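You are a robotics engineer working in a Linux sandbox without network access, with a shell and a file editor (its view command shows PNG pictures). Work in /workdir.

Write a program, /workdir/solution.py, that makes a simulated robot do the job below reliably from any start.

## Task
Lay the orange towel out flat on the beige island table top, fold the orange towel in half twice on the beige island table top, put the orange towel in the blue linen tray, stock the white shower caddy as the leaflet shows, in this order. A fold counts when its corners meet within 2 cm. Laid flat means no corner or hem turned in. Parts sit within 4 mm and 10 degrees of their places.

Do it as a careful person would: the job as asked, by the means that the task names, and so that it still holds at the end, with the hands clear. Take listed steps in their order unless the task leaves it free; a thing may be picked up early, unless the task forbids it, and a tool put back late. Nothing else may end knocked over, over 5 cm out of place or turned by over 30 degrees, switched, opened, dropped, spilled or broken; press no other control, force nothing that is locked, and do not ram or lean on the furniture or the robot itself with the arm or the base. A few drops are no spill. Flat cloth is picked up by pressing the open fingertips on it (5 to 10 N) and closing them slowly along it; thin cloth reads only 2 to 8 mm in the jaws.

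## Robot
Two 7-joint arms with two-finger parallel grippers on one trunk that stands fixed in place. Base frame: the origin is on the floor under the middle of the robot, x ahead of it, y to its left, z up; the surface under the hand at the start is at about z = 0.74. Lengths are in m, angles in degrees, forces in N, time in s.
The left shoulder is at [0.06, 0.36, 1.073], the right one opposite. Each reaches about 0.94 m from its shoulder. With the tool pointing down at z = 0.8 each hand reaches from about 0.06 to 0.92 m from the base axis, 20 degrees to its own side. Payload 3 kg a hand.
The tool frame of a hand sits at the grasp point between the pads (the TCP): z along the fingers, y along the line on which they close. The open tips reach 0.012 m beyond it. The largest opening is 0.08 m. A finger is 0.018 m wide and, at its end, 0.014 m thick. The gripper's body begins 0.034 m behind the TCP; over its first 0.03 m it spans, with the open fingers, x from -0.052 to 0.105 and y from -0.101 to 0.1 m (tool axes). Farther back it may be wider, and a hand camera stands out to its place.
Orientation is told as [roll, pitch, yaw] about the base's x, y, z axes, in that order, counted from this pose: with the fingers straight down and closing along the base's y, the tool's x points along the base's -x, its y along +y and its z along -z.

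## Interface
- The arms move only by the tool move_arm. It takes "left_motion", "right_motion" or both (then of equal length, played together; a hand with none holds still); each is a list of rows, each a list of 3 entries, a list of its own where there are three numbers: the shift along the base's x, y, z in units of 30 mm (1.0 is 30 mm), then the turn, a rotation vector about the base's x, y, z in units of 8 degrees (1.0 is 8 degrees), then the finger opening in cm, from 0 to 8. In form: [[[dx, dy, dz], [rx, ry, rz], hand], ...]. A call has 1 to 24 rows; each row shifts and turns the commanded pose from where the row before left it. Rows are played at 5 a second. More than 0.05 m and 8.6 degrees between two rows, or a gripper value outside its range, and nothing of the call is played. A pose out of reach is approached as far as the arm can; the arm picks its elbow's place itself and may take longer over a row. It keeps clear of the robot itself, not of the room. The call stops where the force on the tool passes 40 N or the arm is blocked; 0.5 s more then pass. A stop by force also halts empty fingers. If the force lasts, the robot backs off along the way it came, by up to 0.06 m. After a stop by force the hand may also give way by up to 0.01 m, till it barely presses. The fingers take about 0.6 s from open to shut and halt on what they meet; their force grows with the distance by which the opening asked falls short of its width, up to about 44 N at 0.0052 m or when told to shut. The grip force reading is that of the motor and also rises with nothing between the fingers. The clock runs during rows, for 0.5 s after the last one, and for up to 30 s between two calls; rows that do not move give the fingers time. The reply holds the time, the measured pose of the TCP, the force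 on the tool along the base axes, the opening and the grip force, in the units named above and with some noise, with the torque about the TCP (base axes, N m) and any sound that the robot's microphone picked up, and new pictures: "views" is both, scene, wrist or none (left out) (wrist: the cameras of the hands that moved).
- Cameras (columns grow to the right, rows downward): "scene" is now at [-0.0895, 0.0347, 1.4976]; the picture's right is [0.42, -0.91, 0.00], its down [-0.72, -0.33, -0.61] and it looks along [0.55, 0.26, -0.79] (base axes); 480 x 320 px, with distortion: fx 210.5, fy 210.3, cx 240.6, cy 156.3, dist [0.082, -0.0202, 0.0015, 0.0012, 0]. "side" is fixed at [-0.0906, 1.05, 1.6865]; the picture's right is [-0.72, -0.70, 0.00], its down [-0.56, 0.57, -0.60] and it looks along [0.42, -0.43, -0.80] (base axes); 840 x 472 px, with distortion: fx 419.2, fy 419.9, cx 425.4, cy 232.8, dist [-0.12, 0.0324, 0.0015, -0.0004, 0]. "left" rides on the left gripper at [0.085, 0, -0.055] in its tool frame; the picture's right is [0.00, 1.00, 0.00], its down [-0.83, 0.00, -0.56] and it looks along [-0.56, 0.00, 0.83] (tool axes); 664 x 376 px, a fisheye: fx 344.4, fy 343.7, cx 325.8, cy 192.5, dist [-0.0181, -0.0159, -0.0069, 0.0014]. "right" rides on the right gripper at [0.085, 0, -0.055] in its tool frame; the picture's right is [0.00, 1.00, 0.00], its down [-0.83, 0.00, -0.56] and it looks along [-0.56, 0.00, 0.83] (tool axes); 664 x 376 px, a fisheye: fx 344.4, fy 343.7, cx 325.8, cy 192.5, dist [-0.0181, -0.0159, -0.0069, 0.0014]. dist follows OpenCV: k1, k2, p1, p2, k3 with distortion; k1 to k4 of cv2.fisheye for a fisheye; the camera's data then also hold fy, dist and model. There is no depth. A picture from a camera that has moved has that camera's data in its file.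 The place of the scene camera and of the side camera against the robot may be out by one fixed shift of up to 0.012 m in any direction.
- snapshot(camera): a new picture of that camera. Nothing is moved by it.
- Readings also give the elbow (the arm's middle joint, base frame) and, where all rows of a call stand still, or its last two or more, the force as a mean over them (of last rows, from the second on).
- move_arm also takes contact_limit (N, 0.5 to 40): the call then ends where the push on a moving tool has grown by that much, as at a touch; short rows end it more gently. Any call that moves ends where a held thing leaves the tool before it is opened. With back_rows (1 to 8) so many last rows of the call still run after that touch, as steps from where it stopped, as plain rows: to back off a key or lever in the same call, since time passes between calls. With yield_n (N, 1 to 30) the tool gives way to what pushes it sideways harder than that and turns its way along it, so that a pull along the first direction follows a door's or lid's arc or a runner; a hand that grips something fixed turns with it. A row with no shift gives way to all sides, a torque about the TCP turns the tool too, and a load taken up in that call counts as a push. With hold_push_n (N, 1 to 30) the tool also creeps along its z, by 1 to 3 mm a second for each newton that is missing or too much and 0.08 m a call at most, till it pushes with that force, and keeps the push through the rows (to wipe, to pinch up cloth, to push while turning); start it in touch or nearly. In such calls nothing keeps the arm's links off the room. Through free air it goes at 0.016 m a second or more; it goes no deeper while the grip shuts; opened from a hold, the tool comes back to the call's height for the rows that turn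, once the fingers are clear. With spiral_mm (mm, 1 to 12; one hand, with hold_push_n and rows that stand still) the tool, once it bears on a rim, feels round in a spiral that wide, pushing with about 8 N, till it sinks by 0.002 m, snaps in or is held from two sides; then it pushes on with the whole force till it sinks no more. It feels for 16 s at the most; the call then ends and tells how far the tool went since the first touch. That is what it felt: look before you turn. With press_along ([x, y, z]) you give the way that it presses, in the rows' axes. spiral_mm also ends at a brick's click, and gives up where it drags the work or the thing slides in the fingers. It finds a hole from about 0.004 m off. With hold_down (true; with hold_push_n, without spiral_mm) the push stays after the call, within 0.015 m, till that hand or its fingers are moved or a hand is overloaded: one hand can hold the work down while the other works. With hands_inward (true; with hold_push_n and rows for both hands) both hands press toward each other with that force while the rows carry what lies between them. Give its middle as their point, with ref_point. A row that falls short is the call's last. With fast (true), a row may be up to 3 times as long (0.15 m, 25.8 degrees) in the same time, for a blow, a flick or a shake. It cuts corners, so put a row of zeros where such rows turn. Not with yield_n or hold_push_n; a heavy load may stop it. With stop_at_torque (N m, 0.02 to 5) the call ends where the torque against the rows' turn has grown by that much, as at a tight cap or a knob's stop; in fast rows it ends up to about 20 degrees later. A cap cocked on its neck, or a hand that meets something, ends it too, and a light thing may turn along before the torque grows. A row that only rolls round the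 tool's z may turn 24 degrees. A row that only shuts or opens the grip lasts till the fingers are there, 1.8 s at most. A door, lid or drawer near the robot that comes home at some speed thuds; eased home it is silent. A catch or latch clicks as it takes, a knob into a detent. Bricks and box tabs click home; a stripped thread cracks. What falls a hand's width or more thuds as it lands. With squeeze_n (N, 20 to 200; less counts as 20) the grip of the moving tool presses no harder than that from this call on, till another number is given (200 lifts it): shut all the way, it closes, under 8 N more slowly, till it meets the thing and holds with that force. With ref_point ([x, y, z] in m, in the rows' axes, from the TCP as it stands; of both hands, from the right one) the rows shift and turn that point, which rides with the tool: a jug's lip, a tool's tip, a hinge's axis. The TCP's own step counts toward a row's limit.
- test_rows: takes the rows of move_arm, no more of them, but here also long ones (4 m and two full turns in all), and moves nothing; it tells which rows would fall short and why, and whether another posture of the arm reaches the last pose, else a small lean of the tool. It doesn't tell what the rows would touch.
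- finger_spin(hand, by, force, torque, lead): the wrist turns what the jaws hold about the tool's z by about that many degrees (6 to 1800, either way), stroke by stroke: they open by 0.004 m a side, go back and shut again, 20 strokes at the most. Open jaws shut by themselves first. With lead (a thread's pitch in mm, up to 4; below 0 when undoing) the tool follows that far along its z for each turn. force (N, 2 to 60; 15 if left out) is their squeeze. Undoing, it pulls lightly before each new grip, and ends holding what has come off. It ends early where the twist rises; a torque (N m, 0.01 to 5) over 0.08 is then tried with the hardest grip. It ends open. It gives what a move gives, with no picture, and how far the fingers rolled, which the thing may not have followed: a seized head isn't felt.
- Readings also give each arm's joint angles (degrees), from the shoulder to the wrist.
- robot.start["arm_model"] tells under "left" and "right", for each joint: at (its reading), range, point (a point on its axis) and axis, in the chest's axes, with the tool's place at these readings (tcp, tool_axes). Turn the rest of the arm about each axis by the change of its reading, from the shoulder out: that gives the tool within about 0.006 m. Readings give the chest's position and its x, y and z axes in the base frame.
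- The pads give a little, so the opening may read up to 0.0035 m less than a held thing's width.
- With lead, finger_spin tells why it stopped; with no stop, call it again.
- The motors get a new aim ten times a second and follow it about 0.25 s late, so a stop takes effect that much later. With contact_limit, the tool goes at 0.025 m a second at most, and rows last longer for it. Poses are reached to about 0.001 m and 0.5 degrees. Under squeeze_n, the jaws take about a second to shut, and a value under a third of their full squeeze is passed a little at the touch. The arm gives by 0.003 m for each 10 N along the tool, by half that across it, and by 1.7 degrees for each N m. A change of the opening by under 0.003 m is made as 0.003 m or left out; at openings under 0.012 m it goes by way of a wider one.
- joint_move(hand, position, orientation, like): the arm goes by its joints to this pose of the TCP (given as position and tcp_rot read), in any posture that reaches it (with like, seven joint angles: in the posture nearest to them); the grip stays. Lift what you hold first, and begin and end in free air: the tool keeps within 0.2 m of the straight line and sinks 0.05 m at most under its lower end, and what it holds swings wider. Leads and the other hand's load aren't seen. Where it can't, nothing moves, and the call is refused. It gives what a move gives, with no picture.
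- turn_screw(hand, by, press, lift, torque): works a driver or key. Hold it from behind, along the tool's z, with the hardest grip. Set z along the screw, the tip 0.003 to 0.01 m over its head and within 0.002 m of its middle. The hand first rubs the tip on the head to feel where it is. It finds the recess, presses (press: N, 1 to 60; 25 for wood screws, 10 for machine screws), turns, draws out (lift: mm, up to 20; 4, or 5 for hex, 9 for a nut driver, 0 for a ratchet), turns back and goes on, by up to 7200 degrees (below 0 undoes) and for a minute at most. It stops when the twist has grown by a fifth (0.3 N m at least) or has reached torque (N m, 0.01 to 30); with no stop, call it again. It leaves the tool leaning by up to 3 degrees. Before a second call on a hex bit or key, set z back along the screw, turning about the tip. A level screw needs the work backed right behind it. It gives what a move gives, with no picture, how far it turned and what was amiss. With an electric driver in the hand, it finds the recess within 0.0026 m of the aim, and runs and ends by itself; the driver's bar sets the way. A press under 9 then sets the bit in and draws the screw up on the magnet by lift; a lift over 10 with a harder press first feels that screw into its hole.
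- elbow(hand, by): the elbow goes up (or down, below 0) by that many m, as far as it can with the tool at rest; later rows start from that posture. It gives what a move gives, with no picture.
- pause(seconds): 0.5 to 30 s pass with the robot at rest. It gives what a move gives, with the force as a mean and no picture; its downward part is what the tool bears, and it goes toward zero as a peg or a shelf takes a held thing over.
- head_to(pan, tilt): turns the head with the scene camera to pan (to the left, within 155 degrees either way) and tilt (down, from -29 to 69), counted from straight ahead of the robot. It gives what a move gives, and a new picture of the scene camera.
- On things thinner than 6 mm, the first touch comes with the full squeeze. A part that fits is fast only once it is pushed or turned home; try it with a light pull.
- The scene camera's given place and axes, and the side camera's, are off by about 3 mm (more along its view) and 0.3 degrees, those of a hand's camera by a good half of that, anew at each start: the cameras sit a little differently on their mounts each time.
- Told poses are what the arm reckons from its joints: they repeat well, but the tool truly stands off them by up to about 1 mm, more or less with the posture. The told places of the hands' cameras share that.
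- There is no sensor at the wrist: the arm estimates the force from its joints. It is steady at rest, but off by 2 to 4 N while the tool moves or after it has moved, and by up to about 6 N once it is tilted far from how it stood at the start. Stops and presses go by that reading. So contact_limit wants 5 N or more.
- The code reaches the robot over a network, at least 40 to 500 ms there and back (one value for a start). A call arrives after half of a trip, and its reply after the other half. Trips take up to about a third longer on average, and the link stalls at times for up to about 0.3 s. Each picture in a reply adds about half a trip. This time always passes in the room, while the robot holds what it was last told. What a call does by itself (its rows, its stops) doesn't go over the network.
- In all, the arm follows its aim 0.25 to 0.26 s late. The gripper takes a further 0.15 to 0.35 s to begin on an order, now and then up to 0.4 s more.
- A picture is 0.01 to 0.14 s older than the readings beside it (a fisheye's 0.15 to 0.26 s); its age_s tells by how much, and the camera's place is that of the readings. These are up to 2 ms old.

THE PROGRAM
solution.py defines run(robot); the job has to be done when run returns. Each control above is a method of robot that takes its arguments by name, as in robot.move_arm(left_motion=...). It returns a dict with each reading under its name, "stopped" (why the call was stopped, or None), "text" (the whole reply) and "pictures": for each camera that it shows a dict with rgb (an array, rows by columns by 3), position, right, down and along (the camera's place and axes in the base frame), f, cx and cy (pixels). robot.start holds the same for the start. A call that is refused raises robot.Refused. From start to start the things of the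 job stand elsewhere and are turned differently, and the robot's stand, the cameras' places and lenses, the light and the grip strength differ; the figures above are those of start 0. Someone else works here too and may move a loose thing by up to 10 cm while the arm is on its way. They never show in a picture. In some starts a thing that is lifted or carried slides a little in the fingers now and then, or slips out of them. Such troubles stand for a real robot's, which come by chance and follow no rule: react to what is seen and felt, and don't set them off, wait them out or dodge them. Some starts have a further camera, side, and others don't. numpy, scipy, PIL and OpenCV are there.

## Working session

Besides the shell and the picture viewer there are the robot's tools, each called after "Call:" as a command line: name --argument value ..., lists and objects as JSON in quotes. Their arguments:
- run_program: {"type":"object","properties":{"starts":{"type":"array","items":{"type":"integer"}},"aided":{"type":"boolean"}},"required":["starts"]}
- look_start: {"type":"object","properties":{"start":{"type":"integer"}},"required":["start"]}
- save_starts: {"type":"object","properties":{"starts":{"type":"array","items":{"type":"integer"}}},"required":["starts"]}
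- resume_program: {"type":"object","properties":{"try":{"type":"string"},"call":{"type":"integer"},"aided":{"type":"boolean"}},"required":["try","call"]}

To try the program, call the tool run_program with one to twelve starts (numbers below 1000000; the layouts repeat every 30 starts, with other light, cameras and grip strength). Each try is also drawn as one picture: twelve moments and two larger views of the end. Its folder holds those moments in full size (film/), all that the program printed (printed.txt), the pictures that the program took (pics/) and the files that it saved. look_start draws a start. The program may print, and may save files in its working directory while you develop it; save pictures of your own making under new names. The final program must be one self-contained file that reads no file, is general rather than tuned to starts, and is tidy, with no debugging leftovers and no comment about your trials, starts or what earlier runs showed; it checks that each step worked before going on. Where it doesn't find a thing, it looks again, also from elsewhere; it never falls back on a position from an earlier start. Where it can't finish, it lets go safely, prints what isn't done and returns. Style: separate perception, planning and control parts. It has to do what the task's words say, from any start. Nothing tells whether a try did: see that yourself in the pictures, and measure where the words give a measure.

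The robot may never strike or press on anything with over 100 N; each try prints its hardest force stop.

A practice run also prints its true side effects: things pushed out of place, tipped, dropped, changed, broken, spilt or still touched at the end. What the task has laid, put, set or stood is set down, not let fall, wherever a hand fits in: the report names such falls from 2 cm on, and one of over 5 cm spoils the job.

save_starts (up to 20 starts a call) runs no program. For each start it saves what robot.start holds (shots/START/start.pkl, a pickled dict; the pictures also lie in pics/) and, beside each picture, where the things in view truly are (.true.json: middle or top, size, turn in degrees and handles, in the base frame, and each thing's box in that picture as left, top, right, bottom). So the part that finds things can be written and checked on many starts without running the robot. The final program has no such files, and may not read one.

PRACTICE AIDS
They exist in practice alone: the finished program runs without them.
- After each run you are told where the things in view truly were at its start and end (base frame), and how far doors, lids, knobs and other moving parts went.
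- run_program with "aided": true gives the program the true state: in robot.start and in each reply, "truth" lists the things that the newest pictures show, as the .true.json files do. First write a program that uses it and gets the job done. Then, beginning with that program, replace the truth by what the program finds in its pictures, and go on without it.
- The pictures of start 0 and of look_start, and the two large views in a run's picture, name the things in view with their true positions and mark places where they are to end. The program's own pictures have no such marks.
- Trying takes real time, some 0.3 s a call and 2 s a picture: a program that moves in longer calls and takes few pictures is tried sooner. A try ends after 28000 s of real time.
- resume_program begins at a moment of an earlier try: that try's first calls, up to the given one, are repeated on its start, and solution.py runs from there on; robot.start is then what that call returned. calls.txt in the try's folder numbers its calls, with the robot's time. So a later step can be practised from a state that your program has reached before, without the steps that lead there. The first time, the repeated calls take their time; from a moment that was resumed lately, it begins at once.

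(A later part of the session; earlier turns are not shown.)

```bash
cd /workdir; cat src/d_arms.py src/z_dev.py; cat dev/ev.sh; ls runs | tail -14 2>/dev/null || ls
```

```text
# ======================================================================================================
# Control
# ======================================================================================================

OPEN, SHUT = 0.08, 0.0
EASY_POSTURES = {LEFT: [0, 0, 0, 110, 0, 70, 0], RIGHT: [45, 10, 0, 110, 0, 60, 0]}


class Arms:
    """The robot's two arms, driven by poses."""

    def __init__(self, robot):
        self.robot, self.reading = robot, robot.start
        self.grips = {hand: OPEN if self.opening(hand) > 0.02 else SHUT for hand in INWARD}
        self.mounts = {hand: np.zeros(6) for hand in INWARD}
        self.tones = dict.fromkeys(INWARD)

    def pose(self, hand):
        roll, pitch, yaw = self.reading[hand + "_tcp_rot"]
        return np.array(self.reading[hand + "_position"], float), tool(yaw, pitch, roll)

    def place(self, hand):
        return self.pose(hand)[0]

    def gap(self):
        return norm(self.place(LEFT) - self.place(RIGHT))

    def opening(self, hand):
        return self.reading[hand + "_opening"]

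    def holds(self, hand):
        return self.grips[hand] == SHUT and self.opening(hand) > 0.002

    def is_wound(self, hand):
        """Whether the elbow has drifted far to a side, or the wrist has flipped."""
        angles = self.reading[hand + "_joint angles"]
        return abs(angles[2]) > 45 or abs(angles[4]) > 135

    def _call(self, control, **arguments):
        try:
            return getattr(self.robot, control)(**arguments)
        except self.robot.Refused as refusal:
            raise Trouble(f"{control} was refused: {refusal}") from refusal

    def _rows(self, hand, poses, grips):
        return [[((b[0] - a[0]) / 0.03).tolist(), (turn_between(a[1], b[1]) / 8).tolist(), float(grip) * 100]
                for a, b, grip in zip([self.pose(hand), *poses], poses, grips)]

    def _play(self, paths, grips, **options):
        """Play the poses and openings of one or both hands; returns why they were stopped, or None."""
        holding = [hand for hand in INWARD if self.holds(hand) and not any(grips.get(hand, ()))]
        rows = {hand: self._rows(hand, path, grips[hand]) for hand, path in paths.items()}
        self.grips.update({hand: own[-1] for hand, own in grips.items()})
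        for first in range(0, max(map(len, rows.values())), 24):
            self.reading = self._call("move_arm", **options,
                                      **{hand + "_motion": own[first:first + 24] for hand, own in rows.items()})
            if self.reading["stopped"]:
                break
        for hand in holding:
            if not self.holds(hand):
                raise Trouble(f"the {hand} hand lost what it held")
        return self.reading["stopped"]

    def move(self, *goals, step=0.045, grip=None, within=0.025, **options):
        """Go through the goals, each a dict of hands and poses.  Returns whether a contact limit ended it."""
        hands = list(goals[0])
        paths = {hand: [self.pose(hand)] for hand in hands}
        for goal in goals:
            count = max(rows_needed(hand, paths[hand][-1], goal[hand], step, 8.2) for hand in hands)
            for hand in hands:
                paths[hand] += rows_between(hand, paths[hand][-1], goal[hand], count)
        stop = self._play({hand: path[1:] for hand, path in paths.items()},
                          {hand: [self.grips[hand] if grip is None else grip] * (len(path) - 1) for hand, path in paths.items()},
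                          **options)
        if stop and "contact_limit" in options and "as was asked" in stop:
            return True
        if stop:
            raise Trouble(stop)
        for hand in hands:
            if norm(self.place(hand) - goals[-1][hand][0]) > within:
                raise Trouble(f"the {hand} hand fell short of its goal")
        return False

    def follow(self, hand, *poses, **options):
        return self.move(*({hand: pose} for pose in poses), **options)

    def fingers(self, hands, grips, **options):
        """Stand still for one row for each of the openings."""
        return self._play({hand: [self.pose(hand)] * len(grips) for hand in hands}, dict.fromkeys(hands, grips), **options)

    def grip_along(self, hand, poses, grips, **options):
        """Play one row for each of the poses, each with its own opening."""
        return self._play({hand: poses}, {hand: grips}, **options)

    def wait(self, hand, rows):
        self.fingers([hand], [self.grips[hand]] * rows)

    def travel(self, goal, height=0.92, **options):
        """Go to the goal by way of a height at which the hands clear everything on the table."""
        def lifted(poses):
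            return {hand: raised(pose, max(0.0, height - pose[0][2])) for hand, pose in poses.items()}

        start = {hand: self.pose(hand) for hand in goal}
        stops = [lifted(poses) for poses in (start, goal) if any(pose[0][2] < height - 0.005 for pose in poses.values())]
        self.move(*stops, goal, **options)

    def unwind(self, hand, pose, height=0.95):
        """Go to a pose in free air, bringing the elbow and the wrist back to an easy posture."""
        self.travel({hand: raised(self.pose(hand), max(0.0, height - self.place(hand)[2]))}, within=0.1)
        angles = Rotation.from_matrix(pose[1] @ tool()).as_euler("xyz", degrees=True)
        try:
            self.reading = self._call("joint_move", hand=hand, position=pose[0].tolist(), orientation=angles.tolist(),
                                      like=EASY_POSTURES[hand])
        except Trouble:
            self.follow(hand, pose, within=0.1)

    def withdraw(self, poses):
        """Open the hands and take them clear of everything, as far as they will go."""
        for hand, pose in poses.items():
            try:
                self.fingers([hand], [OPEN] * 2)
                self.travel({hand: pose}, within=0.1)
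            except Trouble as trouble:
                print(f"The {hand} hand did not get to its rest: {trouble}")

    def reaches(self, hand, poses):
        """Whether the arm would get through these poses from where it stands."""
        path = [self.pose(hand)]
        for pose in poses:
            path += rows_between(hand, path[-1], pose, rows_needed(hand, path[-1], pose, 1.0, 75.0))
        rows = self._rows(hand, path[1:25], itertools.repeat(self.grips[hand]))
        return "every row is in reach" in self._call("test_rows", **{hand + "_motion": rows})["text"]

    def look(self, hand):
        picture = self._call("snapshot", camera=hand)["pictures"][hand]
        view = View(picture, self.opening(hand), self.mounts[hand], self.tones[hand])
        self.tones[hand] = view.tone
        return view

    def look_from(self, hand, pose, **options):
        self.travel({hand: pose}, within=0.1, **options)
        self.wait(hand, 1)
        return self.look(hand)


def survey_table(arms, near=()):
    """Find the tray and the table's front edge."""
    for ahead, aside in (*near, (0.52, -0.1), (0.5, 0.2), (0.55, -0.45), (0.7, -0.2)):
        target = np.array([ahead, aside, TRAY_RIM_Z])
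        try:
            for _ in range(3):
                outline = Outline(arms.look_from(RIGHT, viewpoint(RIGHT, target, 90, 0.42), grip=OPEN), "blue", TRAY_RIM_Z)
                if norm(outline.middle - target) < 0.05 and not outline.hidden.any():
                    tray = Rectangle(outline)
                    if np.abs(tray.size - TRAY_SIZE).max() < 0.02:
                        return Table(front_edge(outline.view, tray), tray)
                target = outline.middle
        except Trouble as trouble:
            print(f"Looking again for the tray: {trouble}")
    raise Trouble("the linen tray was not found")



# ---------------- dev ----------------
import os, pickle, time, traceback, functools
np.set_printoptions(precision=3, suppress=True, linewidth=200)
_log = open('log.txt', 'w'); _T0 = time.time()
START = int(os.getcwd().split('start')[-1]) if 'start' in os.getcwd() else 0
def print(*a): _log.write(' '.join(str(x) for x in a) + '\n'); _log.flush()
class Spy:
    def __init__(s, r): s.r = r; s.start = r.start; s.Refused = r.Refused; s.n = 0; s.truth = {}; s.last = r.start; s.tag = ''
    def __getattr__(s, name):
        def call(**kw):
            out = getattr(s.r, name)(**kw); s.n += 1
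            if 'time' in out and 'left_position' in out: s.last = out
            if name in ('move_arm', 'joint_move'):
                hs = [h for h in ('left', 'right') if h + '_motion' in kw or kw.get('hand') == h]
                print(f'  {s.n} t={out["time"]:.0f}', name[0], {k: v for k, v in kw.items() if 'motion' not in k and name == 'move_arm'} or '',
                      *[f'{h[0]}: {out[h+"_position"]} {out[h+"_tcp_rot"]} F{out[h+"_ft_force"]} o={out[h+"_opening"]} j={[round(j) for j in out[h+"_joint angles"]]}' for h in hs], (out['stopped'] or '')[:90])
                extra = [l for l in out['text'].split('\n') if not l.startswith(('time', 'left_', 'right_', 'chest', 'head', 'stopped', 'truth', 'stops so')) and l.strip() and 'joints allow' not in l]
                if extra and not out['stopped']: print('    TEXT', ' | '.join(extra)[:300])
            if name == 'test_rows': print(f'  {s.n} test', out['text'][:200])
            if out.get('pictures'):
                cam = next(iter(out['pictures'])); tr = {t['name']: t for t in out.get('truth') or [] if 'centre' in t}; s.truth.update(tr)
                pickle.dump(dict(pictures=dict(out['pictures']), truth=out.get('truth'), opening=s.last.get(cam + '_opening'), reading={k: v for k, v in s.last.items() if k.startswith(('left', 'right'))}, mount=np.array(ARMS[0].mounts[cam]) if ARMS and cam in ('left', 'right') else None), open(f'snap_{s.n:03d}_{cam}_{s.tag}.pkl', 'wb'))
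                t = tr.get('orange towel')
                print(f'  {s.n} snap {cam} {s.tag}', *( [t['own_corners'], t['lies_open'], t['top_z']] if t and s.tag[:2] != 'c_' else []))
            return out
        return call
ARMS = []; SPY = []
def brief(v):
    if isinstance(v, Corner): return f"C({v.tip[:2]} {v.inward:.0f} {v.flaw:.0f})"
    if isinstance(v, Rectangle): return f'Rect(mid={v.middle[:2]} yaw={v.yaw:.1f} size={v.size*1000} ext={v.extent*1000} gaps={v.corner_gaps*1000} bulge={v.bulge*1000:.1f} whole={v.whole})'
    if isinstance(v, Outline): return f'Outline(mid={v.middle[:2]} area={v.area/0.141:.3f} hidden={v.hidden.sum()})'
    if isinstance(v, Item): return v.colour
    if isinstance(v, Table): return f'Table(edge={v.edge:.4f} lane={v.lane:.4f} {brief(v.tray)})'
    if isinstance(v, tuple) and len(v) == 2 and getattr(v[1], 'shape', 0) == (3, 3):
        return f'P({np.round(v[0],4).tolist()} z={np.round(v[1][:,2],2).tolist()} x={heading(v[1][:,0]):.1f})'
    if isinstance(v, dict): return '{' + ', '.join(f'{brief(k)}: {brief(x)}' for k, x in v.items()) + '}'
    if isinstance(v, (list, tuple)): return '[' + ', '.join(brief(x) for x in v[:8]) + ']'
    if isinstance(v, float): return f'{v:.4f}'
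    return str(v) if isinstance(v, (np.ndarray, str, int, type(None))) else type(v).__name__
def trace(cls, prefix=''):
    for name, f in list(vars(cls).items()):
        if callable(f) and not name.startswith('_') and not isinstance(f, staticmethod):
            def w(self, *a, _f=f, _n=name, **k):
                old = SPY[0].tag; SPY[0].tag = prefix + _n
                print(f'> {_n}', *map(brief, a), *[f'{x}={brief(y)}' for x, y in k.items()], f'real={time.time()-_T0:.0f}')
                try: r = _f(self, *a, **k)
                except Trouble as e: print(f'! {_n}: {e}'); raise
                finally: SPY[0].tag = old
                if r is not None: print(f'< {_n}', brief(r))
                return r
            setattr(cls, name, w)
_init = Arms.__init__
def _i(self, robot): _init(self, robot); ARMS.append(self)
Arms.__init__ = _i
trace(TowelWork)
if 'CaddyWork' in globals(): trace(CaddyWork, 'c_')
def rect(o):
    try: r = Rectangle(o); print('RECT', brief(r)); return r
    except Trouble as e: print('RECT none')
_real_run = globals().get('run')
def run(robot):
    spy = Spy(robot); SPY.append(spy)
    try: (globals().get('trial') or _real_run)(spy)
    except Exception: print(traceback.format_exc())
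    print('END', spy.last['time'], f'real={time.time()-_T0:.0f}')
def tru(item, pose):
    t = SPY[0].truth.get(item.name)
    return f' vs true {((pose[0]-t["centre"])*1e3).round(1)} t{t["tilt"]} y{t["yaw"]}' if t and pose is not None else ''
def spyfn(name, say):
    f = globals()[name]
    def w(*a, **k):
        t0 = time.process_time(); r = f(*a, **k); print(f'= {name}', say(r, *a, **k), f'cpu={time.process_time()-t0:.1f}'); return r
    globals()[name] = w
spyfn('refine_item', lambda r, it, *a: f'{it.colour} {brief(r)}{tru(it, r)}')
spyfn('held_pose', lambda r, it, p, g, *a: f'{it.colour} {"SAME" if r is p else "SLIP"} {brief(r)}{tru(it, r)}' + (f' shift {(g[1].T@(r[0]-p[0])*1e3).round(1)} turn {(g[1].T@turn_between(p[1], r[1])).round(1)}' if r else ''))
spyfn('pose_in_pocket', lambda r, it, c, *a: f'{it.colour} ' + (f'h={(r[0]-seat(it, c)[0])[2]*1e3:.1f} z={r[1][:,2].round(2)}' if r else 'None') + tru(it, seat(it, c)))
spyfn('fit_caddy', lambda r, c, *a, **k: (f'{brief(r[0])} moved {((r[0][0]-c[0])*1e3).round(1)} true {SPY[0].truth.get("white shower caddy", {}).get("centre")}' if r else 'None'))
spyfn('find_items', lambda r, *a: ''.join(f'\n=    {i.colour} {brief(p)}{tru(i, p)}' for i, p in r.items()))
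_brief = brief
def brief(v):
    if isinstance(v, Transfer): return f'T({v.item.colour} c={v.cost:.1f} {brief(v.grasp)} pick={ang(v.pick)} drop={ang(v.drop)})'
    if isinstance(v, Grasp): return f'G({(v.pose[0]*1e3).round(1)} w={v.width*1e3:.0f})'
    if isinstance(v, list) and v and isinstance(v[0], (Transfer, Grasp, Solid, View)): return f'[{len(v)}]'
    if isinstance(v, np.ndarray) and v.size > 9: return 'pts'
    return _brief(v)
def ang(p): return f'{p[0].round(4).tolist()}{np.round(Rotation.from_matrix(p[1]@tool()).as_euler("xyz", degrees=True)).astype(int).tolist()}'
#!/bin/bash
# ev.sh RUN [starts]: troubles with the robot's time
cd /workdir; for d in runs/$1_start*; do s=${d##*start}; if [ -n "$2" ] && [[ ",$2," != *",$s,"* ]]; then continue; fi; echo "== $s"
awk '/ t=[0-9]+ /{match($0,/t=[0-9]+/); t=substr($0,RSTART+2,RLENGTH-2)} /^(Look|Begin|Laying|Not|The |END|RuntimeError|[A-Za-z]*Error)/{print t": "$0} /^> (do|clear_lane|fold|put_in_tray|take_diagonal|take_corners) /{printf "%s:%s ", t, $2}' $d/log.txt | cut -c1-${3:-200}; done
076_start357
076_start359
077_start361
077_start362
077_start367
077_start373
077_start377
077_start380
077_start382
077_start383
077_start384
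077_start385
077_start386
077_start389
```

```bash
cd /workdir; cat src/c_plan.py src/c_stock.py
```

```text
# ======================================================================================================
# Planning
# ======================================================================================================

SHOULDERS = {LEFT: np.array([0.06, 0.36, 1.073]), RIGHT: np.array([0.06, -0.36, 1.073])}
INWARD = {LEFT: -1, RIGHT: 1}
OTHER = {LEFT: RIGHT, RIGHT: LEFT}
SHORTEST_SPAN, LONGEST_SPAN = 0.245, 0.70
MOST_TWIST = 152.0
SIGHT_ANGLE = 23.0


# ---- What the arms can reach -------------------------------------------------------------------------

def span(hand, pose):
    """The distance from the shoulder to the wrist that a pose asks for."""
    along = pose[1][:, 2]
    back = SHOULDERS[hand] - (pose[0] - 0.207 * along)
    return np.hypot(back @ along, norm(np.cross(back, along)) - 0.088)


def wrist_bend(hand, pose):
    """The angle of the sixth joint that a pose asks for while the elbow stands upright."""
    along = pose[1][:, 2]
    back = pose[0] - 0.207 * along - SHOULDERS[hand]
    outward = unit(back * (1, 1, 0))
    slope = np.arctan2(along[2], along @ outward)
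    ahead, up = back @ outward + 0.088 * np.sin(slope), back[2] - 0.088 * np.cos(slope)
    length = np.hypot(ahead, up)
    forearm = np.arctan2(up, ahead) - np.arccos(np.clip((0.393 ** 2 - 0.327 ** 2 + length ** 2) / (0.786 * length), -1, 1))
    return np.degrees(forearm - slope) - 12


def middle_yaw(hand, place):
    """The yaw at which the last joint stands in the middle of its range."""
    return heading(place - SHOULDERS[hand]) + 45 * INWARD[hand]


def lean_and_yaw(hand, pose):
    """A pose's rotation as a lean (a rotation vector) after a yaw that the wrist reaches without a full turn."""
    along = pose[1][:, 2]
    lean = unit(np.cross(-Z, along)) * np.degrees(np.arccos(np.clip(-along[2], -1, 1)))
    middle = middle_yaw(hand, pose[0])
    return lean, middle + wrap(heading(-(turn(-lean) @ pose[1])[:, 0]) - middle)


def strain(hand, pose):
    """By how many m the pose stretches or cramps the arm too much; 0 if it is in easy reach."""
    length = span(hand, pose)
    return max(0.0, length - LONGEST_SPAN, SHORTEST_SPAN - length)


def twist(hand, pose):
    return abs(lean_and_yaw(hand, pose)[1] - middle_yaw(hand, pose[0]))


def eased(hand, place, yaw):
    """The pose at a place that leans least, away from the shoulder or toward it, and is in easy reach."""
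    middle = middle_yaw(hand, place)
    upright = tool(middle + np.clip(wrap(yaw - middle), -MOST_TWIST, MOST_TWIST))
    axis = unit(np.cross(-Z, place - SHOULDERS[hand]))
    poses = ((place, turn(axis * lean) @ upright) for lean in sorted(range(-50, 61, 2), key=abs))
    return min(poses, key=lambda pose: strain(hand, pose))


def pressing(hand, place, yaw, freedom=45):
    """A pose in reach with both fingertips level, as near as can be to upright at that yaw."""
    def cost(option):
        pose = place, tool(yaw + option[0], option[1])
        return abs(option[0]) / 30 + abs(option[1]) / 15 + 300 * strain(hand, pose) + max(0, twist(hand, pose) - MOST_TWIST)

    change, pitch = min(itertools.product(range(-freedom, freedom + 1, 15), range(-25, 41, 5)), key=cost)
    return place, tool(yaw + change, pitch)


def apart(middle, gap, splay=0.0):
    """Poses of both hands at the ends of a line along y, facing each other and turned by splay to the robot."""
    return {hand: eased(hand, middle - Y * side * gap / 2, side * (90 + angle))
            for (hand, side), angle in zip(INWARD.items(), np.broadcast_to(splay, 2))}


def along_crease(middle, gap, pitch=0.0, yaw=0.0):
    """Poses of both hands on a crease, their fingers pitched toward the robot as far as both arms allow."""
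    line = toward(yaw + 90)

    def poses(option):
        return {hand: (middle - line * side * gap / 2, turn(line * option[0]) @ tool(yaw + 90 * side, -lean))
                for (hand, side), lean in zip(INWARD.items(), option[1:])}

    def cost(option):
        return abs(option[0] - pitch) + 0.7 * sum(option[1:]) + 3000 * sum(strain(*each) for each in poses(option).items())

    return poses(min(itertools.product(np.arange(-20, 56, 5), (3, 9, 15), (3, 9, 15)), key=cost))


def viewpoint(hand, target, yaw, distance, slant=0.0):
    """A pose whose camera has the target in the clear part of its picture, seen as steeply as reach allows."""
    def pose(angle):
        rotation = tool(yaw, SIGHT_ANGLE - angle)
        return target - rotation @ (turn(-SIGHT_ANGLE * Y) @ Z * distance + CAMERA_PLACE), rotation

    return min(map(pose, np.arange(slant, slant + 45, 3)), key=lambda either: strain(hand, either))


def rows_between(hand, start, end, count):
    """So many poses from after start up to end; the wrist goes the way round that it can."""
    (lean0, yaw0), (lean1, yaw1) = lean_and_yaw(hand, start), lean_and_yaw(hand, end)
    return [(start[0] + (end[0] - start[0]) * share, turn(lean0 + (lean1 - lean0) * share) @ tool(yaw0 + (yaw1 - yaw0) * share))
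            for share in np.arange(1, count + 1) / count]


def rows_needed(hand, start, end, step, angle_step):
    """How many rows it takes to keep each within the step and the angle step."""
    poses = [start, *rows_between(hand, start, end, 6)]
    angle = 6 * max(norm(turn_between(a[1], b[1])) for a, b in zip(poses, poses[1:]))
    return max(1, int(np.ceil(max(norm(end[0] - start[0]) / step, angle / angle_step))))


class Table:
    """Where the work goes on: the front edge, the tray, and the free lane for the towel to the tray's left."""

    def __init__(self, edge, tray):
        self.edge, self.tray = edge, tray
        self.lane = tray.corners[:, 1].max() + TOWEL_WIDTH / 2 + 0.028
        self.things = []  # the solids of the caddy and its items, once they are known

    def spot(self, ahead, aside, z):
        """The point so far beyond the front edge and to the left of the lane's middle."""
        return np.array([self.edge + ahead, self.lane + aside, z])

    def is_free(self, place):
        """Whether the fingers can press down there: on the table beside the tray, or well inside the tray."""
        in_tray = Solid(self.tray.middle, (*TRAY_SIZE / 2, 1), self.tray.rotation).distance(place) < -0.06
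        return in_tray or place[0] > self.edge - 0.008 and place[1] > self.lane - 0.165

    def has_room(self, pose):
        """Whether a hand gets down to the pose without coming near the caddy or an item."""
        return room(carried(hand_points(0.06), pose), self.things) > 0.006

    def can_pinch(self, hand, corner):
        grasp = corner_grasp(hand, corner)
        return self.is_free(corner.tip) and strain(hand, grasp) < 0.004 and self.has_room(grasp)

    def rest(self, hand):
        """A pose that keeps the hand out of the lane and out of the other camera's way."""
        return eased(hand, self.spot(0.14, -0.33 * INWARD[hand], 1.02), 45 * INWARD[hand])


# ---- The towel ---------------------------------------------------------------------------------------

def corner_grasp(hand, corner, change=0.0):
    """The pose that pinches up a ridge along a corner's bisector, or turned from it by so much."""
    place = at_height(corner.tip + toward(corner.inward) * 0.034, TABLE_Z + 0.015)
    return pressing(hand, place, corner.inward + change, 0 if change else 45)


def by_toe(toe, outward, pitch, opening):
    """The pose that closes along that heading, leaning toward it, with the rear fingertip's inner edge at the toe."""
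    lean = turn(np.cross(Z, toward(outward)) * pitch)
    return toe + lean @ (toward(outward) * opening / 2 + Z * 0.012), lean @ tool(outward + 90)


def first_hold(outline, table, tried):
    """The hand and the place by which to pick the towel up: the cleanest corner not yet tried, or else its middle."""
    fresh = [corner for corner in outline.corners() if all(norm(corner.tip - tip) > 0.01 for tip in tried)]
    for corner in (*fresh, Corner(outline.heart() - X * 0.034, 0.0, np.inf)):
        for hand in sorted(INWARD, key=lambda either: INWARD[either] * (corner.tip[1] - table.lane + 0.08)):
            if table.can_pinch(hand, corner):
                return hand, corner
    raise Trouble("no part of the towel is in reach")


def top_corner(outline, table):
    """The corner of a folded towel's top layer, which lies a little inside its near right corner; or None."""
    corners = [corner for corner in outline.corners() if abs(corner.inward - 45) < 30 and table.is_free(corner.tip)]
    corner = min(corners, key=lambda each: each.tip[0] + each.tip[1], default=None)
    return corner and corner._replace(tip=corner.tip + turn(corner.inward * Z) @ (0.022, -0.007, 0))


def flat_sheet(outline):
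    """The outline's rectangle if it has the towel's full size, with straight sides and no corner turned in."""
    try:
        sheet = Rectangle(outline)
    except Trouble:
        return None
    full = np.abs(sheet.size - (TOWEL_LENGTH, TOWEL_WIDTH - 0.005)).max() < 0.012
    tips = [corner.tip for corner in outline.corners() if corner.flaw < 33]
    pointed = all(any(norm(tip - place) < 0.016 for tip in tips) for place in sheet.corners)
    return sheet if full and pointed and sheet.bulge < 0.017 else None


def folded_sheet(outline, size, slack, rounding):
    """The outline's rectangle; it has the given size and full corners only if the layers lie true on each other."""
    sheet = Rectangle(outline)
    if (sheet.size - size).max() > slack or (size - sheet.size).max() > 0.025 or sheet.bulge > 0.012 + slack:
        raise Trouble(f"the layers do not meet: the towel measures {np.round(sheet.extent, 3)} m")
    if sheet.corner_gaps.max() > rounding:
        raise Trouble("the layers do not meet at a corner")
    return sheet


def short_hem(outline, inward, table):
    """Two clean corners, by hand, that end a short hem from which the cloth lies toward that heading."""
    corners = [corner for corner in outline.corners() if corner.flaw < 35]
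    for left, right in itertools.permutations(corners, 2):
        hem = {LEFT: left, RIGHT: right}
        line = left.tip - right.tip
        if 0.23 < norm(line) < 0.315 and abs(heading(line) - 90) < 30 and all(
                abs(wrap(corner.inward - heading(toward(inward) + Y * INWARD[hand]))) < 35 and table.can_pinch(hand, corner)
                for hand, corner in hem.items()):
            return hem
    return None


# ---- Handling the items, which is the left hand's work -------------------------------------------------

Grasp = namedtuple("Grasp", "pose width cost")  # the pose is the tool's, in the item's frame
Goal = namedtuple("Goal", "pose cost")  # the pose is the item's
Transfer = namedtuple("Transfer", "cost item grasp opening pick drop goals")
TIGHTEST, ROOMY = 0.0025, 0.012
MOST_LEAN, LEAST_BEND = 66.0, -22.0
PICK_PLAY, DROP_PLAY = 0.012, 0.006
DEAD_END = 35.0


def surface(corners, spacing):
    """Points on the faces of a part that is given by its eight corners."""
    counts = [int(np.ceil(norm(np.diff(corners, axis=axis)).max() / spacing)) + 1 for axis in range(3)]
    shares = lattice(*(np.linspace(0, 1, count) for count in counts)).reshape(-1, 3)
    shares = shares[(shares % 1 == 0).any(1)]
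    return np.column_stack([ndimage.map_coordinates(corners[..., axis], shares.T, order=1) for axis in range(3)])


FINGER_POINTS = np.vstack([surface(part, 0.005) for part in FINGER])
BODY_POINTS = np.vstack([WRIST, *(surface(part, 0.009) for part in HAND)])
PAD_POINTS = lattice(np.linspace(-0.008, 0.008, 7), [0.0], np.linspace(-0.006, 0.011, 7)).reshape(-1, 3)


def hand_points(opening):
    return np.vstack([BODY_POINTS, *((FINGER_POINTS + Y * opening / 2) * (1, side, 1) for side in (-1, 1))])


def room(points, solids):
    """The least distance, up to ROOMY, that the points keep from the solids on their way straight down."""
    least, low, high = ROOMY, points.min(0), points.max(0)
    for solid in solids:
        extent = np.abs(solid.rotation) @ solid.half
        x0, y0, _ = solid.centre - extent - least
        x1, y1, z1 = solid.centre + extent + least
        if least < TIGHTEST or low[0] > x1 or high[0] < x0 or low[1] > y1 or high[1] < y0 or low[2] > z1:
            continue
        near = points[points[:, 2] < z1]
        near = near[(near[:, 0] > x0) & (near[:, 0] < x1) & (near[:, 1] > y0) & (near[:, 1] < y1)]
        for level in solid.centre[2] + extent[2] * np.array((0.0,) if solid.rotation[2, 2] > 0.999 else (0.0, 0.7)):
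            near[:, 2] = np.maximum(near[:, 2], level)
            least = solid.distance(near).min(initial=least)
    return least


def effort(pose):
    """What a pose of the left hand costs; infinite where the hand leans too much or cannot get there."""
    lean = np.degrees(np.arccos(np.clip(-pose[1][2, 2], -1, 1)))
    if lean > MOST_LEAN or abs(pose[1][2, 1]) > 0.33 or strain(LEFT, pose):
        return np.inf
    wound, bend = twist(LEFT, pose), wrist_bend(LEFT, pose)
    if wound > MOST_TWIST - lean / 3 or bend < LEAST_BEND:
        return np.inf
    cramp = max(0.0, 10 - bend) / 15 + max(0.0, 0.30 - span(LEFT, pose)) / 0.03
    return (lean / 35) ** 2 + (wound / 100) ** 2 + cramp ** 2 + 8 * abs(pose[1][2, 1])


@functools.cache
def grasps(item):
    """The ways of holding an item, but for its symmetries; they cost more the less of the pads bears on it."""
    top = item.height / 2
    if item.round:
        ways = [(item.parts[0], 0, pitch, Z * (top - depth)) for pitch in range(-30, 31, 15) for depth in (0.001, 0.003)]
        ways += [(item.parts[1], 0, side * pitch, X * side * 0.004 + Z * (top - depth))
                 for side in (-1, 1) for pitch in (38, 45, 52, 60, 90, 105, 120) for depth in (0.027, 0.031, 0.036, 0.042)]
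    else:
        top -= item.bristles
        depths = (-0.003, -0.001, 0.002, 0.006, 0.012, 0.02)
        ways = [(item.parts[-1], 0, pitch, X * shift + Z * (top - depth))
                for pitch in range(-90, 91, 15) for shift in np.arange(-3, 4) * 0.008 for depth in depths]
        ways += [(item.parts[-1], 90, side * pitch, Y * side * shift + Z * (top - depth)) for side in (-1, 1)
                 for pitch in (0, 30, 45, 52, 58, 64, 90, 110) for shift in (0, 0.004, 0.008, 0.01) for depth in depths[1:]]
    found = []
    for part, yaw, pitch, place in ways:
        pose, width = (place, tool(yaw, pitch)), 2 * part.half[0 if yaw else 1]
        bearing = np.mean(part.distance(carried(PAD_POINTS, pose)) < 0)
        if bearing > 0.4 and clearance(carried(hand_points(width + 0.003), pose), item.parts).min() > 0.001:
            found.append(Grasp(pose, width, 12 * (1 - bearing) ** 2 + (norm(place[:2]) / 0.02) ** 2))
    return sorted(found, key=lambda grasp: grasp.cost)


def best_pose(item, grasp, goals, play, solids, bound=np.inf, present=None):
    """The cheapest pose of the hand that has the item at one of the goals, with its cost; (inf, None) if none is."""
    options = []
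    for goal, symmetry in itertools.product(goals, item.symmetries):
        pose = compose((goal.pose[0], goal.pose[1] @ symmetry), grasp.pose)
        if goal.cost < bound:
            change = 0 if present is None else np.sqrt(abs(3 - np.sum(present * pose[1])))
            options.append((goal.cost + effort(pose) + change, pose))
    best, points = (np.inf, None), hand_points(grasp.width + play)
    for cost, pose in sorted(options, key=lambda option: option[0]):
        if cost >= min(bound, best[0]):
            break
        gap = room(carried(points, pose), solids)
        cost += ((ROOMY - gap) / 0.004) ** 2
        if gap >= TIGHTEST and cost < best[0]:
            best = cost, pose
    return best


def detour(start, end):
    """An upright pose, well out from the shoulder, by way of which the wrist leans over without flipping."""
    (lean0, yaw0), (lean1, yaw1) = lean_and_yaw(LEFT, start), lean_and_yaw(LEFT, end)
    place = at_height(SHOULDERS[LEFT] + toward(heading((start[0] + end[0]) / 2 - SHOULDERS[LEFT])) * 0.52, 0.97)
    return eased(LEFT, place, (yaw0 + yaw1) / 2) if norm(lean1 - lean0) > 55 else None


def way_in(item, grasp, pose):
    """Poses that dip a block's far front corner into its pocket, slide it to the walls and right the block."""
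    middle, axes = compose(pose, inverse(grasp.pose))
    far, front = axes[:, 0] * np.copysign(1, -grasp.pose[0][0]), axes[:, 1] * np.copysign(1, -axes[0, 1])
    corner = middle + (far * item.size[0] + front * item.size[1] - Z * item.height) / 2
    poses = []
    for inset, height, tilt in ((3.2, 8, 1), (3.2, -3, 1), (-1.5, -3.5, 1), (-1.2, -4, 0.5), (-0.8, -6, 0)):
        rotation = turn(np.cross(Z, 7 * far + 11 * front) * tilt)
        place = at_height(corner - (far + front) * inset / 1000, CADDY_TOP_Z + height / 1000)
        poses.append((place + rotation @ (pose[0] - corner), rotation @ pose[1]))
    return [*poses, (at_height(poses[-1][0], pose[0][2]), pose[1])]


class Stock:
    """What is known of the caddy, its board, the items, the towel and the free table round them."""

    def __init__(self, table, caddy, board, heap, spots):
        self.table, self.caddy, self.board, self.heap, self.spots = table, caddy, board, heap, spots
        self.loose, self.seated = {}, []

    def poses(self):
        return self.loose | {item: seat(item, self.caddy) for item in self.seated}

    def things(self, but=None):
        return [caddy_solid(self.caddy)] + [solid for item, pose in self.poses().items() if item is not but
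                                            for solid in item.solids(pose)]

    def obstacles(self, but=None):
        """The things, the table, the board, the towel, the tray, and the room behind the caddy where the leaflet stands."""
        table, tray, things = self.table, self.table.tray, self.things()
        heap = [post for post in self.heap if clearance(post.centre, things) > 0.045]
        return [Solid(table.spot(1, 0, TABLE_Z - 0.1), (1, 2, 0.1)), self.board, *self.things(but), *heap,
                Solid(at_height(tray.middle, TABLE_Z), (*TRAY_SIZE / 2, 0.04), tray.rotation),
                Solid((self.caddy[0][0] + 0.7, table.lane, TABLE_Z), (0.5, 2, 0.22))]

    def seats(self, item):
        """The item in its pocket, or so little above its seat that the pocket guides it there."""
        return [Goal(raised(seat(item, self.caddy), height), height / 0.003) for height in np.arange(0, 0.015, 0.002)]

    def free_spot(self, item, beyond=-np.inf):
        """The roomiest place on the bare table, to the left of a line, that is in easy reach."""
        places, radii = self.spots
        radii = np.minimum(radii, clearance(places, [self.board, *self.things(item)]))
        usable = np.nonzero((radii > 0.05) & (places[:, 1] > max(beyond, self.table.lane - 0.05)))[0]
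        scores = [min(radii[index], 0.13) - 0.4 * abs(span(LEFT, (places[index], tool())) - 0.42) for index in usable]
        if not scores:
            raise Trouble("there is no free place on the table")
        return places[usable[np.argmax(scores)]]

    def places(self, item, upright, beyond=-np.inf):
        """The item on the bare table, upright or as it rests now; a block may be let go tilted a little."""
        rotation, spot = np.eye(3) if upright else levelled(item, self.loose[item][1]), self.free_spot(item, beyond)
        yaws = [0] if item.round and upright else range(0, 180 if upright else 360, 30)
        tilts = (0, -6, 6, -12, 12) if upright and not item.round else (0,)
        return [Goal(resting(item, spot, turn(yaw * Z) @ turn(tilt * X) @ rotation, TABLE_Z), abs(tilt) / 4)
                for yaw, tilt in itertools.product(yaws, tilts)]

    def stopovers(self, item, upright, beyond=-np.inf, dead_ends=True):
        """Places on the table, each dearer by what it costs to go on from it: upright if the item lies, else to its pocket."""
        goals, around = self.places(item, upright, beyond), self.obstacles(item)
        standing = is_upright(goals[0].pose)
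        onward = self.seats(item) if standing else self.places(item, True, beyond)

        @functools.cache
        def drop_cost(index):
            return best_pose(item, grasps(item)[index], onward, DROP_PLAY, around)[0]

        def onward_cost(pose):
            least = DEAD_END
            for index, grasp in enumerate(grasps(item)):
                if grasp.cost + (drop_cost(index) if standing else 0) < least:
                    cost = grasp.cost + best_pose(item, grasp, [Goal(pose, 0.0)], PICK_PLAY, around, least - grasp.cost)[0]
                    least = min(least, cost + drop_cost(index)) if cost < least else least
            return least

        costs = np.array([goal.cost + onward_cost(resting(item, goal.pose[0], levelled(item, goal.pose[1]), TABLE_Z))
                          for goal in goals])
        return [Goal(goal.pose, cost - costs.min()) for goal, cost in zip(goals, costs) if dead_ends or cost < DEAD_END]

    def transfers(self, item, goals, bound=np.inf, among=None, present=None):
        """The cheapest ways of taking the item to one of the goals, the best first; if need be, with the fingers barely open."""
        around, start, found = self.obstacles(item), [Goal(self.loose[item], 0.0)], []
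        for play in (PICK_PLAY, DROP_PLAY):
            for grasp in among or grasps(item):
                pick_cost, pick = best_pose(item, grasp, start, play, around, bound - grasp.cost, present)
                if pick is not None:
                    drop_cost, drop = best_pose(item, grasp, goals, DROP_PLAY, around, bound - grasp.cost - pick_cost, pick[1])
                    if drop is not None:
                        found.append(Transfer(grasp.cost + pick_cost + drop_cost, item, grasp, grasp.width + play, pick, drop, goals))
                        bound = min(bound, found[-1].cost + 2)
            if found:
                break
        return sorted(found, key=lambda transfer: transfer.cost)

    def steps_to_seat(self, item):
        """Lists of transfers that help the item to its pocket: upright, straight there, into the open, or a neighbour away.

        Before that, any item behind the caddy comes into the open, since the seated ones would wall it in.
        """
        for other, pose in self.loose.items():
            ahead, aside, _ = pose[0] - self.caddy[0]
            if other is not item and ahead > 0.07 and abs(aside) < 0.2:
                yield self.transfers(other, self.stopovers(other, upright=False))
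        if not is_upright(self.loose[item], 40):
            yield self.transfers(item, self.stopovers(item, upright=True))
        yield self.transfers(item, self.seats(item))
        yield self.transfers(item, self.stopovers(item, upright=False, dead_ends=False))
        yield from self.steps_to_clear(item)

    def steps_out_of_lane(self, item):
        beyond = self.table.lane + 0.3
        yield self.transfers(item, self.places(item, True, beyond), 15)
        yield self.transfers(item, self.stopovers(item, False, beyond))
        yield from self.steps_to_clear(item, beyond)

    def steps_to_clear(self, item, beyond=-np.inf):
        ends = np.array([self.loose[item][0], seat(item, self.caddy)[0]])
        distances = {other: norm(pose[0] - ends).min() for other, pose in self.loose.items() if other is not item}
        for other in sorted(distances, key=distances.get):
            if distances[other] < 0.16 and norm(self.free_spot(other, beyond) - self.loose[other][0]) > 0.06:
                yield self.transfers(other, self.places(other, False, beyond))

    def in_lane(self):
        return [item for item, pose in self.loose.items() if carried(item.skin, pose)[:, 1].min() < self.table.lane + 0.225]

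    def way_over(self, start, end, points, but=None):
        """Poses above the start and the end, at the least height at which the points pass everything."""
        solids, lowest = self.obstacles(but), max(start[0][2], end[0][2])
        for z in np.arange(lowest, lowest + 0.25, 0.01):
            ends = [(at_height(pose[0], z), pose[1]) for pose in (start, end)]
            path = rows_between(LEFT, *ends, rows_needed(LEFT, *ends, 0.015, 8))
            if all(room(carried(points, raised(pose, -0.01)), solids) >= ROOMY for pose in path):
                break
        return ends

    def lookout(self, item, pose, yaws, slant=35):
        """The pose from which the camera sees most of the item from close by."""
        def score(option):
            sights = carried(item.spots, pose), carried(CAMERA_PLACE, option)
            return in_sight(*sights, self.things(item)).mean() - 0.1 * min(effort(option), 99)

        options = (viewpoint(LEFT, pose[0], yaw, 0.19, slant) for yaw in yaws)
        return max((raised(option, max(0.0, 0.89 - option[0][2])) for option in options), key=score)
```

```bash
cd /workdir; dev/ev.sh 077 "" 190
```

```text
== 361
8:clear_lane 166:do 204:take_diagonal 262: Laying the towel flat, once more: the right hand lost what it held
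290:take_diagonal 487:take_diagonal 616:fold 670:fold 709: Beginning again with the towel: the four corners lie too far apart
736:take_diagonal 862:fold 871: Not done: GUARD towel
871:do 1101: Looking at the items anew: the hand has no room to take the item
1205: Not done: GUARD caddy
1213: END 1212.8 real=3197
== 362
7:clear_lane 104:do 137:take_diagonal 234:fold 280:fold 313:put_in_tray 332: Beginning again with the towel: the four corners lie too far apart
356:take_diagonal 467:fold 514:fold 521: Beginning again with the towel: stopped in row 1 (left hand): the arm was blocked (arm near the other arm); the commanded pose is now the measured on
564:take_diagonal 695:take_diagonal 793:take_corners 838:take_corners 868: Not done: GUARD towel
868:do 1075: Looking at the items anew: the left hand lost what it held
1203: Not done: GUARD caddy
1209: END 1209.3 real=3605
== 367
10:clear_lane 98: Looking at the items anew: the purple deodorant bottle could not be set down in its place
139:do 174:take_diagonal 210: Laying the towel flat, once more: the left hand lost what it held
243:take_diagonal 244: Laying the towel flat, once more: stopped in row 2 (left hand): the held thing left the tool; the commanded pose is now the measured one
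245: Laying the towel flat, once more: the left hand lost what it held
272:take_diagonal 350: Laying the towel flat, once more: the corner next to the held one does not show
380:take_diagonal 494:take_diagonal 614:take_diagonal 719:take_corners 767:take_corners 800: Laying the towel flat, once more: the left hand lost what it held
830:take_diagonal 868: Not done: GUARD towel
868:do 920: Looking at the items anew: the left hand lost what it held
1077: Looking at the items anew: the purple deodorant bottle sits too badly in the fingers
1169: Looking at the items anew: stopped in row 17 (left hand): the arm was blocked; the commanded pose is now the measured one
1200: Not done: GUARD caddy
1207: END 1207.3 real=3367
== 373
6:clear_lane 89: Looking at the items anew: the left hand lost what it held
178:do 209:take_diagonal 324:fold 368:fold 394: Beginning again with the towel: the four corners lie too far apart
419:take_diagonal 522:take_corners 572:take_corners 654:fold 699:fold 737: Beginning again with the towel: the four corners lie too far apart
775:take_diagonal 871: Not done: GUARD towel
871:do 1127: END 1126.6 real=3337
== 377
6:clear_lane 101:do 134:take_diagonal 248:fold 294:fold 323:put_in_tray 374:do 640: END 640.5 real=1702
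== 380
6:clear_lane 38:do 68:take_diagonal 164:fold 205:fold 234:put_in_tray 265: Beginning again with the towel: the fingers did not get hold of all the layers
296:take_diagonal 405:fold 451:fold 472: Beginning again with the towel: the fingers did not get hold of the cloth
511:take_diagonal 616:fold 664:fold 691:put_in_tray 723: Beginning again with the towel: the fingers did not get hold of all the layers
749:take_diagonal 863:fold 869: Not done: GUARD towel
869:do 1117: END 1116.8 real=3324
== 382
10:clear_lane 47:do 83:take_diagonal 87: Laying the towel flat, once more: the left hand lost what it held
116:take_diagonal 228:take_corners 268:take_corners 328:fold 377:fold 409:put_in_tray 465:do 727: END 727.2 real=1926
== 383
6:clear_lane 106:do 140:take_diagonal 247:fold 294:fold 324:put_in_tray 379:do 692: END 692.3 real=1650
== 384
7:clear_lane 125:do 161:take_diagonal 290:take_diagonal 342: Laying the towel flat, once more: the corner next to the held one does not show
380:take_diagonal 526:fold 580:fold 622:put_in_tray 681:do 1016: END 1015.5 real=2751
== 385
6:clear_lane 42:do 74:take_diagonal 177:fold 223:fold 252:put_in_tray 301:do 457: Looking at the items anew: the left hand lost what it held
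674: END 674.1 real=1631
== 386
9:clear_lane 108:do 143:take_diagonal 279:take_diagonal 305: Laying the towel flat, once more: the right hand lost what it held
338:take_diagonal 376: Laying the towel flat, once more: the fingers did not get hold of the cloth
410:take_diagonal 447: Laying the towel flat, once more: the fingers did not get hold of the cloth
475:take_diagonal 594: Laying the towel flat, once more: the towel does not come to hang by a corner
622:take_diagonal 762:take_diagonal 863:take_corners 872: Not done: GUARD towel
872:do 1182: END 1181.6 real=3347
== 389
8:clear_lane 39:do 72:take_diagonal 98: Laying the towel flat, once more: the right hand lost what it held
129:take_diagonal 242:take_diagonal 347:take_diagonal 450:take_diagonal 494: Laying the towel flat, once more: the corner next to the held one does not show
522:take_diagonal 675:fold 724:fold 752:put_in_tray 802:do 1086: END 1085.5 real=3341
```

```bash
cd /workdir; grep -n -i "force\|blocked" runs/077_start386/log.txt | cut -c1-330 | head -30
```

```text
216:  107 t=174 m {'contact_limit': 5} l: [0.7302, 0.1642, 1.2099] [2.0, -0.7, -90.1] F[0.3, -3.0, -4.0] o=0.0038 j=[18, 29, -3, 58, 2, 91, -74] r: [0.7315, -0.3515, 1.022] [-0.1, 0.1, 90.3] F[-1.4, 6.3, 0.8] o=0.0042 j=[26, 27, -30, 93, 15, 64, -98] stopped in row 2 (left hand): the force on the tool changed by as much as was a
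243:  123 t=207 m {'contact_limit': 5} l: [0.6106, 0.066, 1.271] [0.0, -0.2, -135.0] F[1.8, 0.4, -0.5] o=0.0049 j=[14, 16, 19, 69, -5, 96, -104] r: [0.6108, -0.1567, 1.2697] [-0.1, -0.1, 89.9] F[-1.1, 1.8, -1.2] o=0.0042 j=[39, 7, -21, 81, 3, 92, -71] stopped in row 1 (right hand): the force on the tool changed by as much as was
390:  200 t=361 m {'hold_push_n': 8} r: [0.6324, -0.1135, 0.7525] [0.1, 0.0, 116.5] F[-0.7, 2.1, -0.7] o=0.0133 j=[33, 43, -9, 108, 12, 30, -101] stopped in row 4 (right hand): the force on the tool passed its limit at 40 N (the reading
391:  201 t=362 m {'hold_push_n': 8} r: [0.6319, -0.1138, 0.7526] [0.3, -0.2, 116.6] F[0.2, 2.0, 1.2] o=0.0528 j=[32, 43, -9, 108, 12, 31, -101] stopped in row 2 (right hand): the force on the tool passed its limit at 40 N (the reading
394:  204 t=367 m {'hold_push_n': 11} r: [0.634, -0.1141, 0.7523] [-0.2, 0.0, 116.5] F[0.4, 1.2, -0.7] o=0.046 j=[32, 43, -8, 108, 11, 30, -101] stopped in row 4 (right hand): the force on the tool passed its limit at 40 N (the reading
395:  205 t=369 m {'hold_push_n': 8} r: [0.6336, -0.1148, 0.7523] [-0.1, 0.0, 116.6] F[-1.5, 1.4, -0.4] o=0.0046 j=[32, 43, -8, 108, 11, 30, -101] stopped in row 1 (right hand): the force on the tool passed its limit at 40 N (the reading
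398:  208 t=373 m {'hold_push_n': 14} r: [0.632, -0.1128, 0.7522] [0.0, 0.0, 116.6] F[-2.1, 2.4, 1.6] o=0.0612 j=[31, 42, -8, 108, 10, 30, -100] stopped in row 3 (right hand): the force on the tool passed its limit at 40 N (the reading
399:  209 t=375 m {'hold_push_n': 8} r: [0.6325, -0.1124, 0.7522] [0.0, -0.1, 116.6] F[-0.4, -0.1, 1.5] o=0.049 j=[31, 43, -8, 108, 10, 30, -100] stopped in row 2 (right hand): the force on the tool passed its limit at 40 N (the reading
455:  238 t=431 m {'hold_push_n': 8} l: [0.656, -0.0723, 0.7529] [-0.2, 0.0, -117.5] F[-0.9, 1.5, -1.0] o=0.0266 j=[27, 60, 12, 74, -14, 48, -75] stopped in row 4 (left hand): the force on the tool passed its limit at 40 N (the readings
456:  239 t=432 m {'hold_push_n': 8} l: [0.6569, -0.0727, 0.7528] [0.0, 0.0, -117.5] F[-0.2, 1.8, -0.8] o=0.0312 j=[27, 60, 12, 74, -14, 47, -75] stopped in row 2 (left hand): the force on the tool passed its limit at 40 N (the readings
459:  242 t=437 m {'hold_push_n': 11} l: [0.6551, -0.0723, 0.7526] [-0.1, -0.1, -117.5] F[0.1, 1.5, 0.2] o=0.016 j=[27, 60, 12, 74, -14, 47, -75] stopped in row 4 (left hand): the force on the tool passed its limit at 40 N (the readings
463:  246 t=444 m {'hold_push_n': 14} l: [0.6563, -0.0727, 0.7527] [0.0, -0.1, -117.5] F[-0.1, 1.5, 4.1] o=0.0247 j=[27, 60, 12, 74, -14, 47, -74] stopped in row 4 (left hand): the force on the tool passed its limit at 40 N (the readings
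464:  247 t=446 m {'hold_push_n': 8} l: [0.6572, -0.0731, 0.7525] [-0.1, 0.0, -117.5] F[0.2, 1.1, -0.1] o=0.0281 j=[27, 60, 12, 74, -14, 48, -74] stopped in row 2 (left hand): the force on the tool passed its limit at 40 N (the readings
496:  261 t=471 m {'contact_limit': 12} l: [0.7328, 0.0498, 0.7694] [-0.3, -0.4, -85.4] F[-1.0, 1.1, 3.1] o=0.0547 j=[30, 58, -7, 74, 9, 49, -65] stopped in row 1 (left hand): the force on the tool changed by as much as was asked; the c
627:  341 t=618 m {'contact_limit': 12} l: [0.7217, 0.0157, 0.7681] [0.8, -0.4, -95.0] F[1.1, 0.0, 2.8] o=0.0551 j=[36, 60, -12, 73, 14, 48, -74] stopped in row 1 (left hand): the force on the tool changed by as much as was asked; the c
683:  374 t=681 m {'contact_limit': 5} l: [0.7312, 0.1671, 1.2091] [1.3, -0.1, -90.2] F[1.7, -3.4, -3.0] o=0.0061 j=[26, 30, -17, 57, 8, 93, -78] r: [0.7311, -0.3414, 1.0239] [0.2, 0.0, 90.2] F[-1.0, 3.8, 0.0] o=0.0049 j=[26, 27, -29, 92, 14, 65, -97] stopped in row 2 (right hand): the force on the tool changed by as much as was
710:  390 t=710 m {'contact_limit': 5} l: [0.6104, 0.0604, 1.2706] [0.3, -0.3, -135.4] F[1.0, -1.2, -1.1] o=0.0042 j=[14, 16, 18, 68, -5, 96, -104] r: [0.6103, -0.1526, 1.2706] [0.1, -0.2, 90.4] F[-1.2, 4.6, 0.0] o=0.0049 j=[37, 7, -18, 80, 2, 93, -71] stopped in row 1 (left hand): the force on the tool changed by as much as was
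788:  430 t=794 m {'contact_limit': 5} l: [0.7302, 0.1803, 1.2166] [1.6, -0.6, -89.8] F[0.8, -4.0, -2.9] o=0.0027 j=[7, 29, 12, 58, -6, 92, -72] r: [0.731, -0.3531, 1.0223] [0.1, -0.3, 90.1] F[-0.4, 5.6, 0.1] o=0.0049 j=[17, 25, -20, 93, 10, 64, -95] stopped in row 2 (right hand): the force on the tool changed by as much as was 
815:  446 t=826 m {'contact_limit': 5} l: [0.6096, 0.057, 1.271] [0.3, 0.0, -135.4] F[1.2, -3.5, -1.7] o=0.0042 j=[9, 17, 26, 68, -7, 96, -102] r: [0.6113, -0.1492, 1.27] [0.0, -0.3, 90.4] F[-0.8, 5.9, -2.4] o=0.0046 j=[27, 7, -7, 80, 1, 93, -70] stopped in row 1 (right hand): the force on the tool changed by as much as was aske
1173:  592 t=1061 m {'contact_limit': 7} l: [0.6828, 0.4305, 0.8053] [0.1, -30.1, -90.2] F[1.2, 3.7, -0.3] o=0.0213 j=[8, 43, -24, 100, 55, 62, -138] stopped in row 13 (left hand): the force on the tool changed by as much as was asked; the 
```

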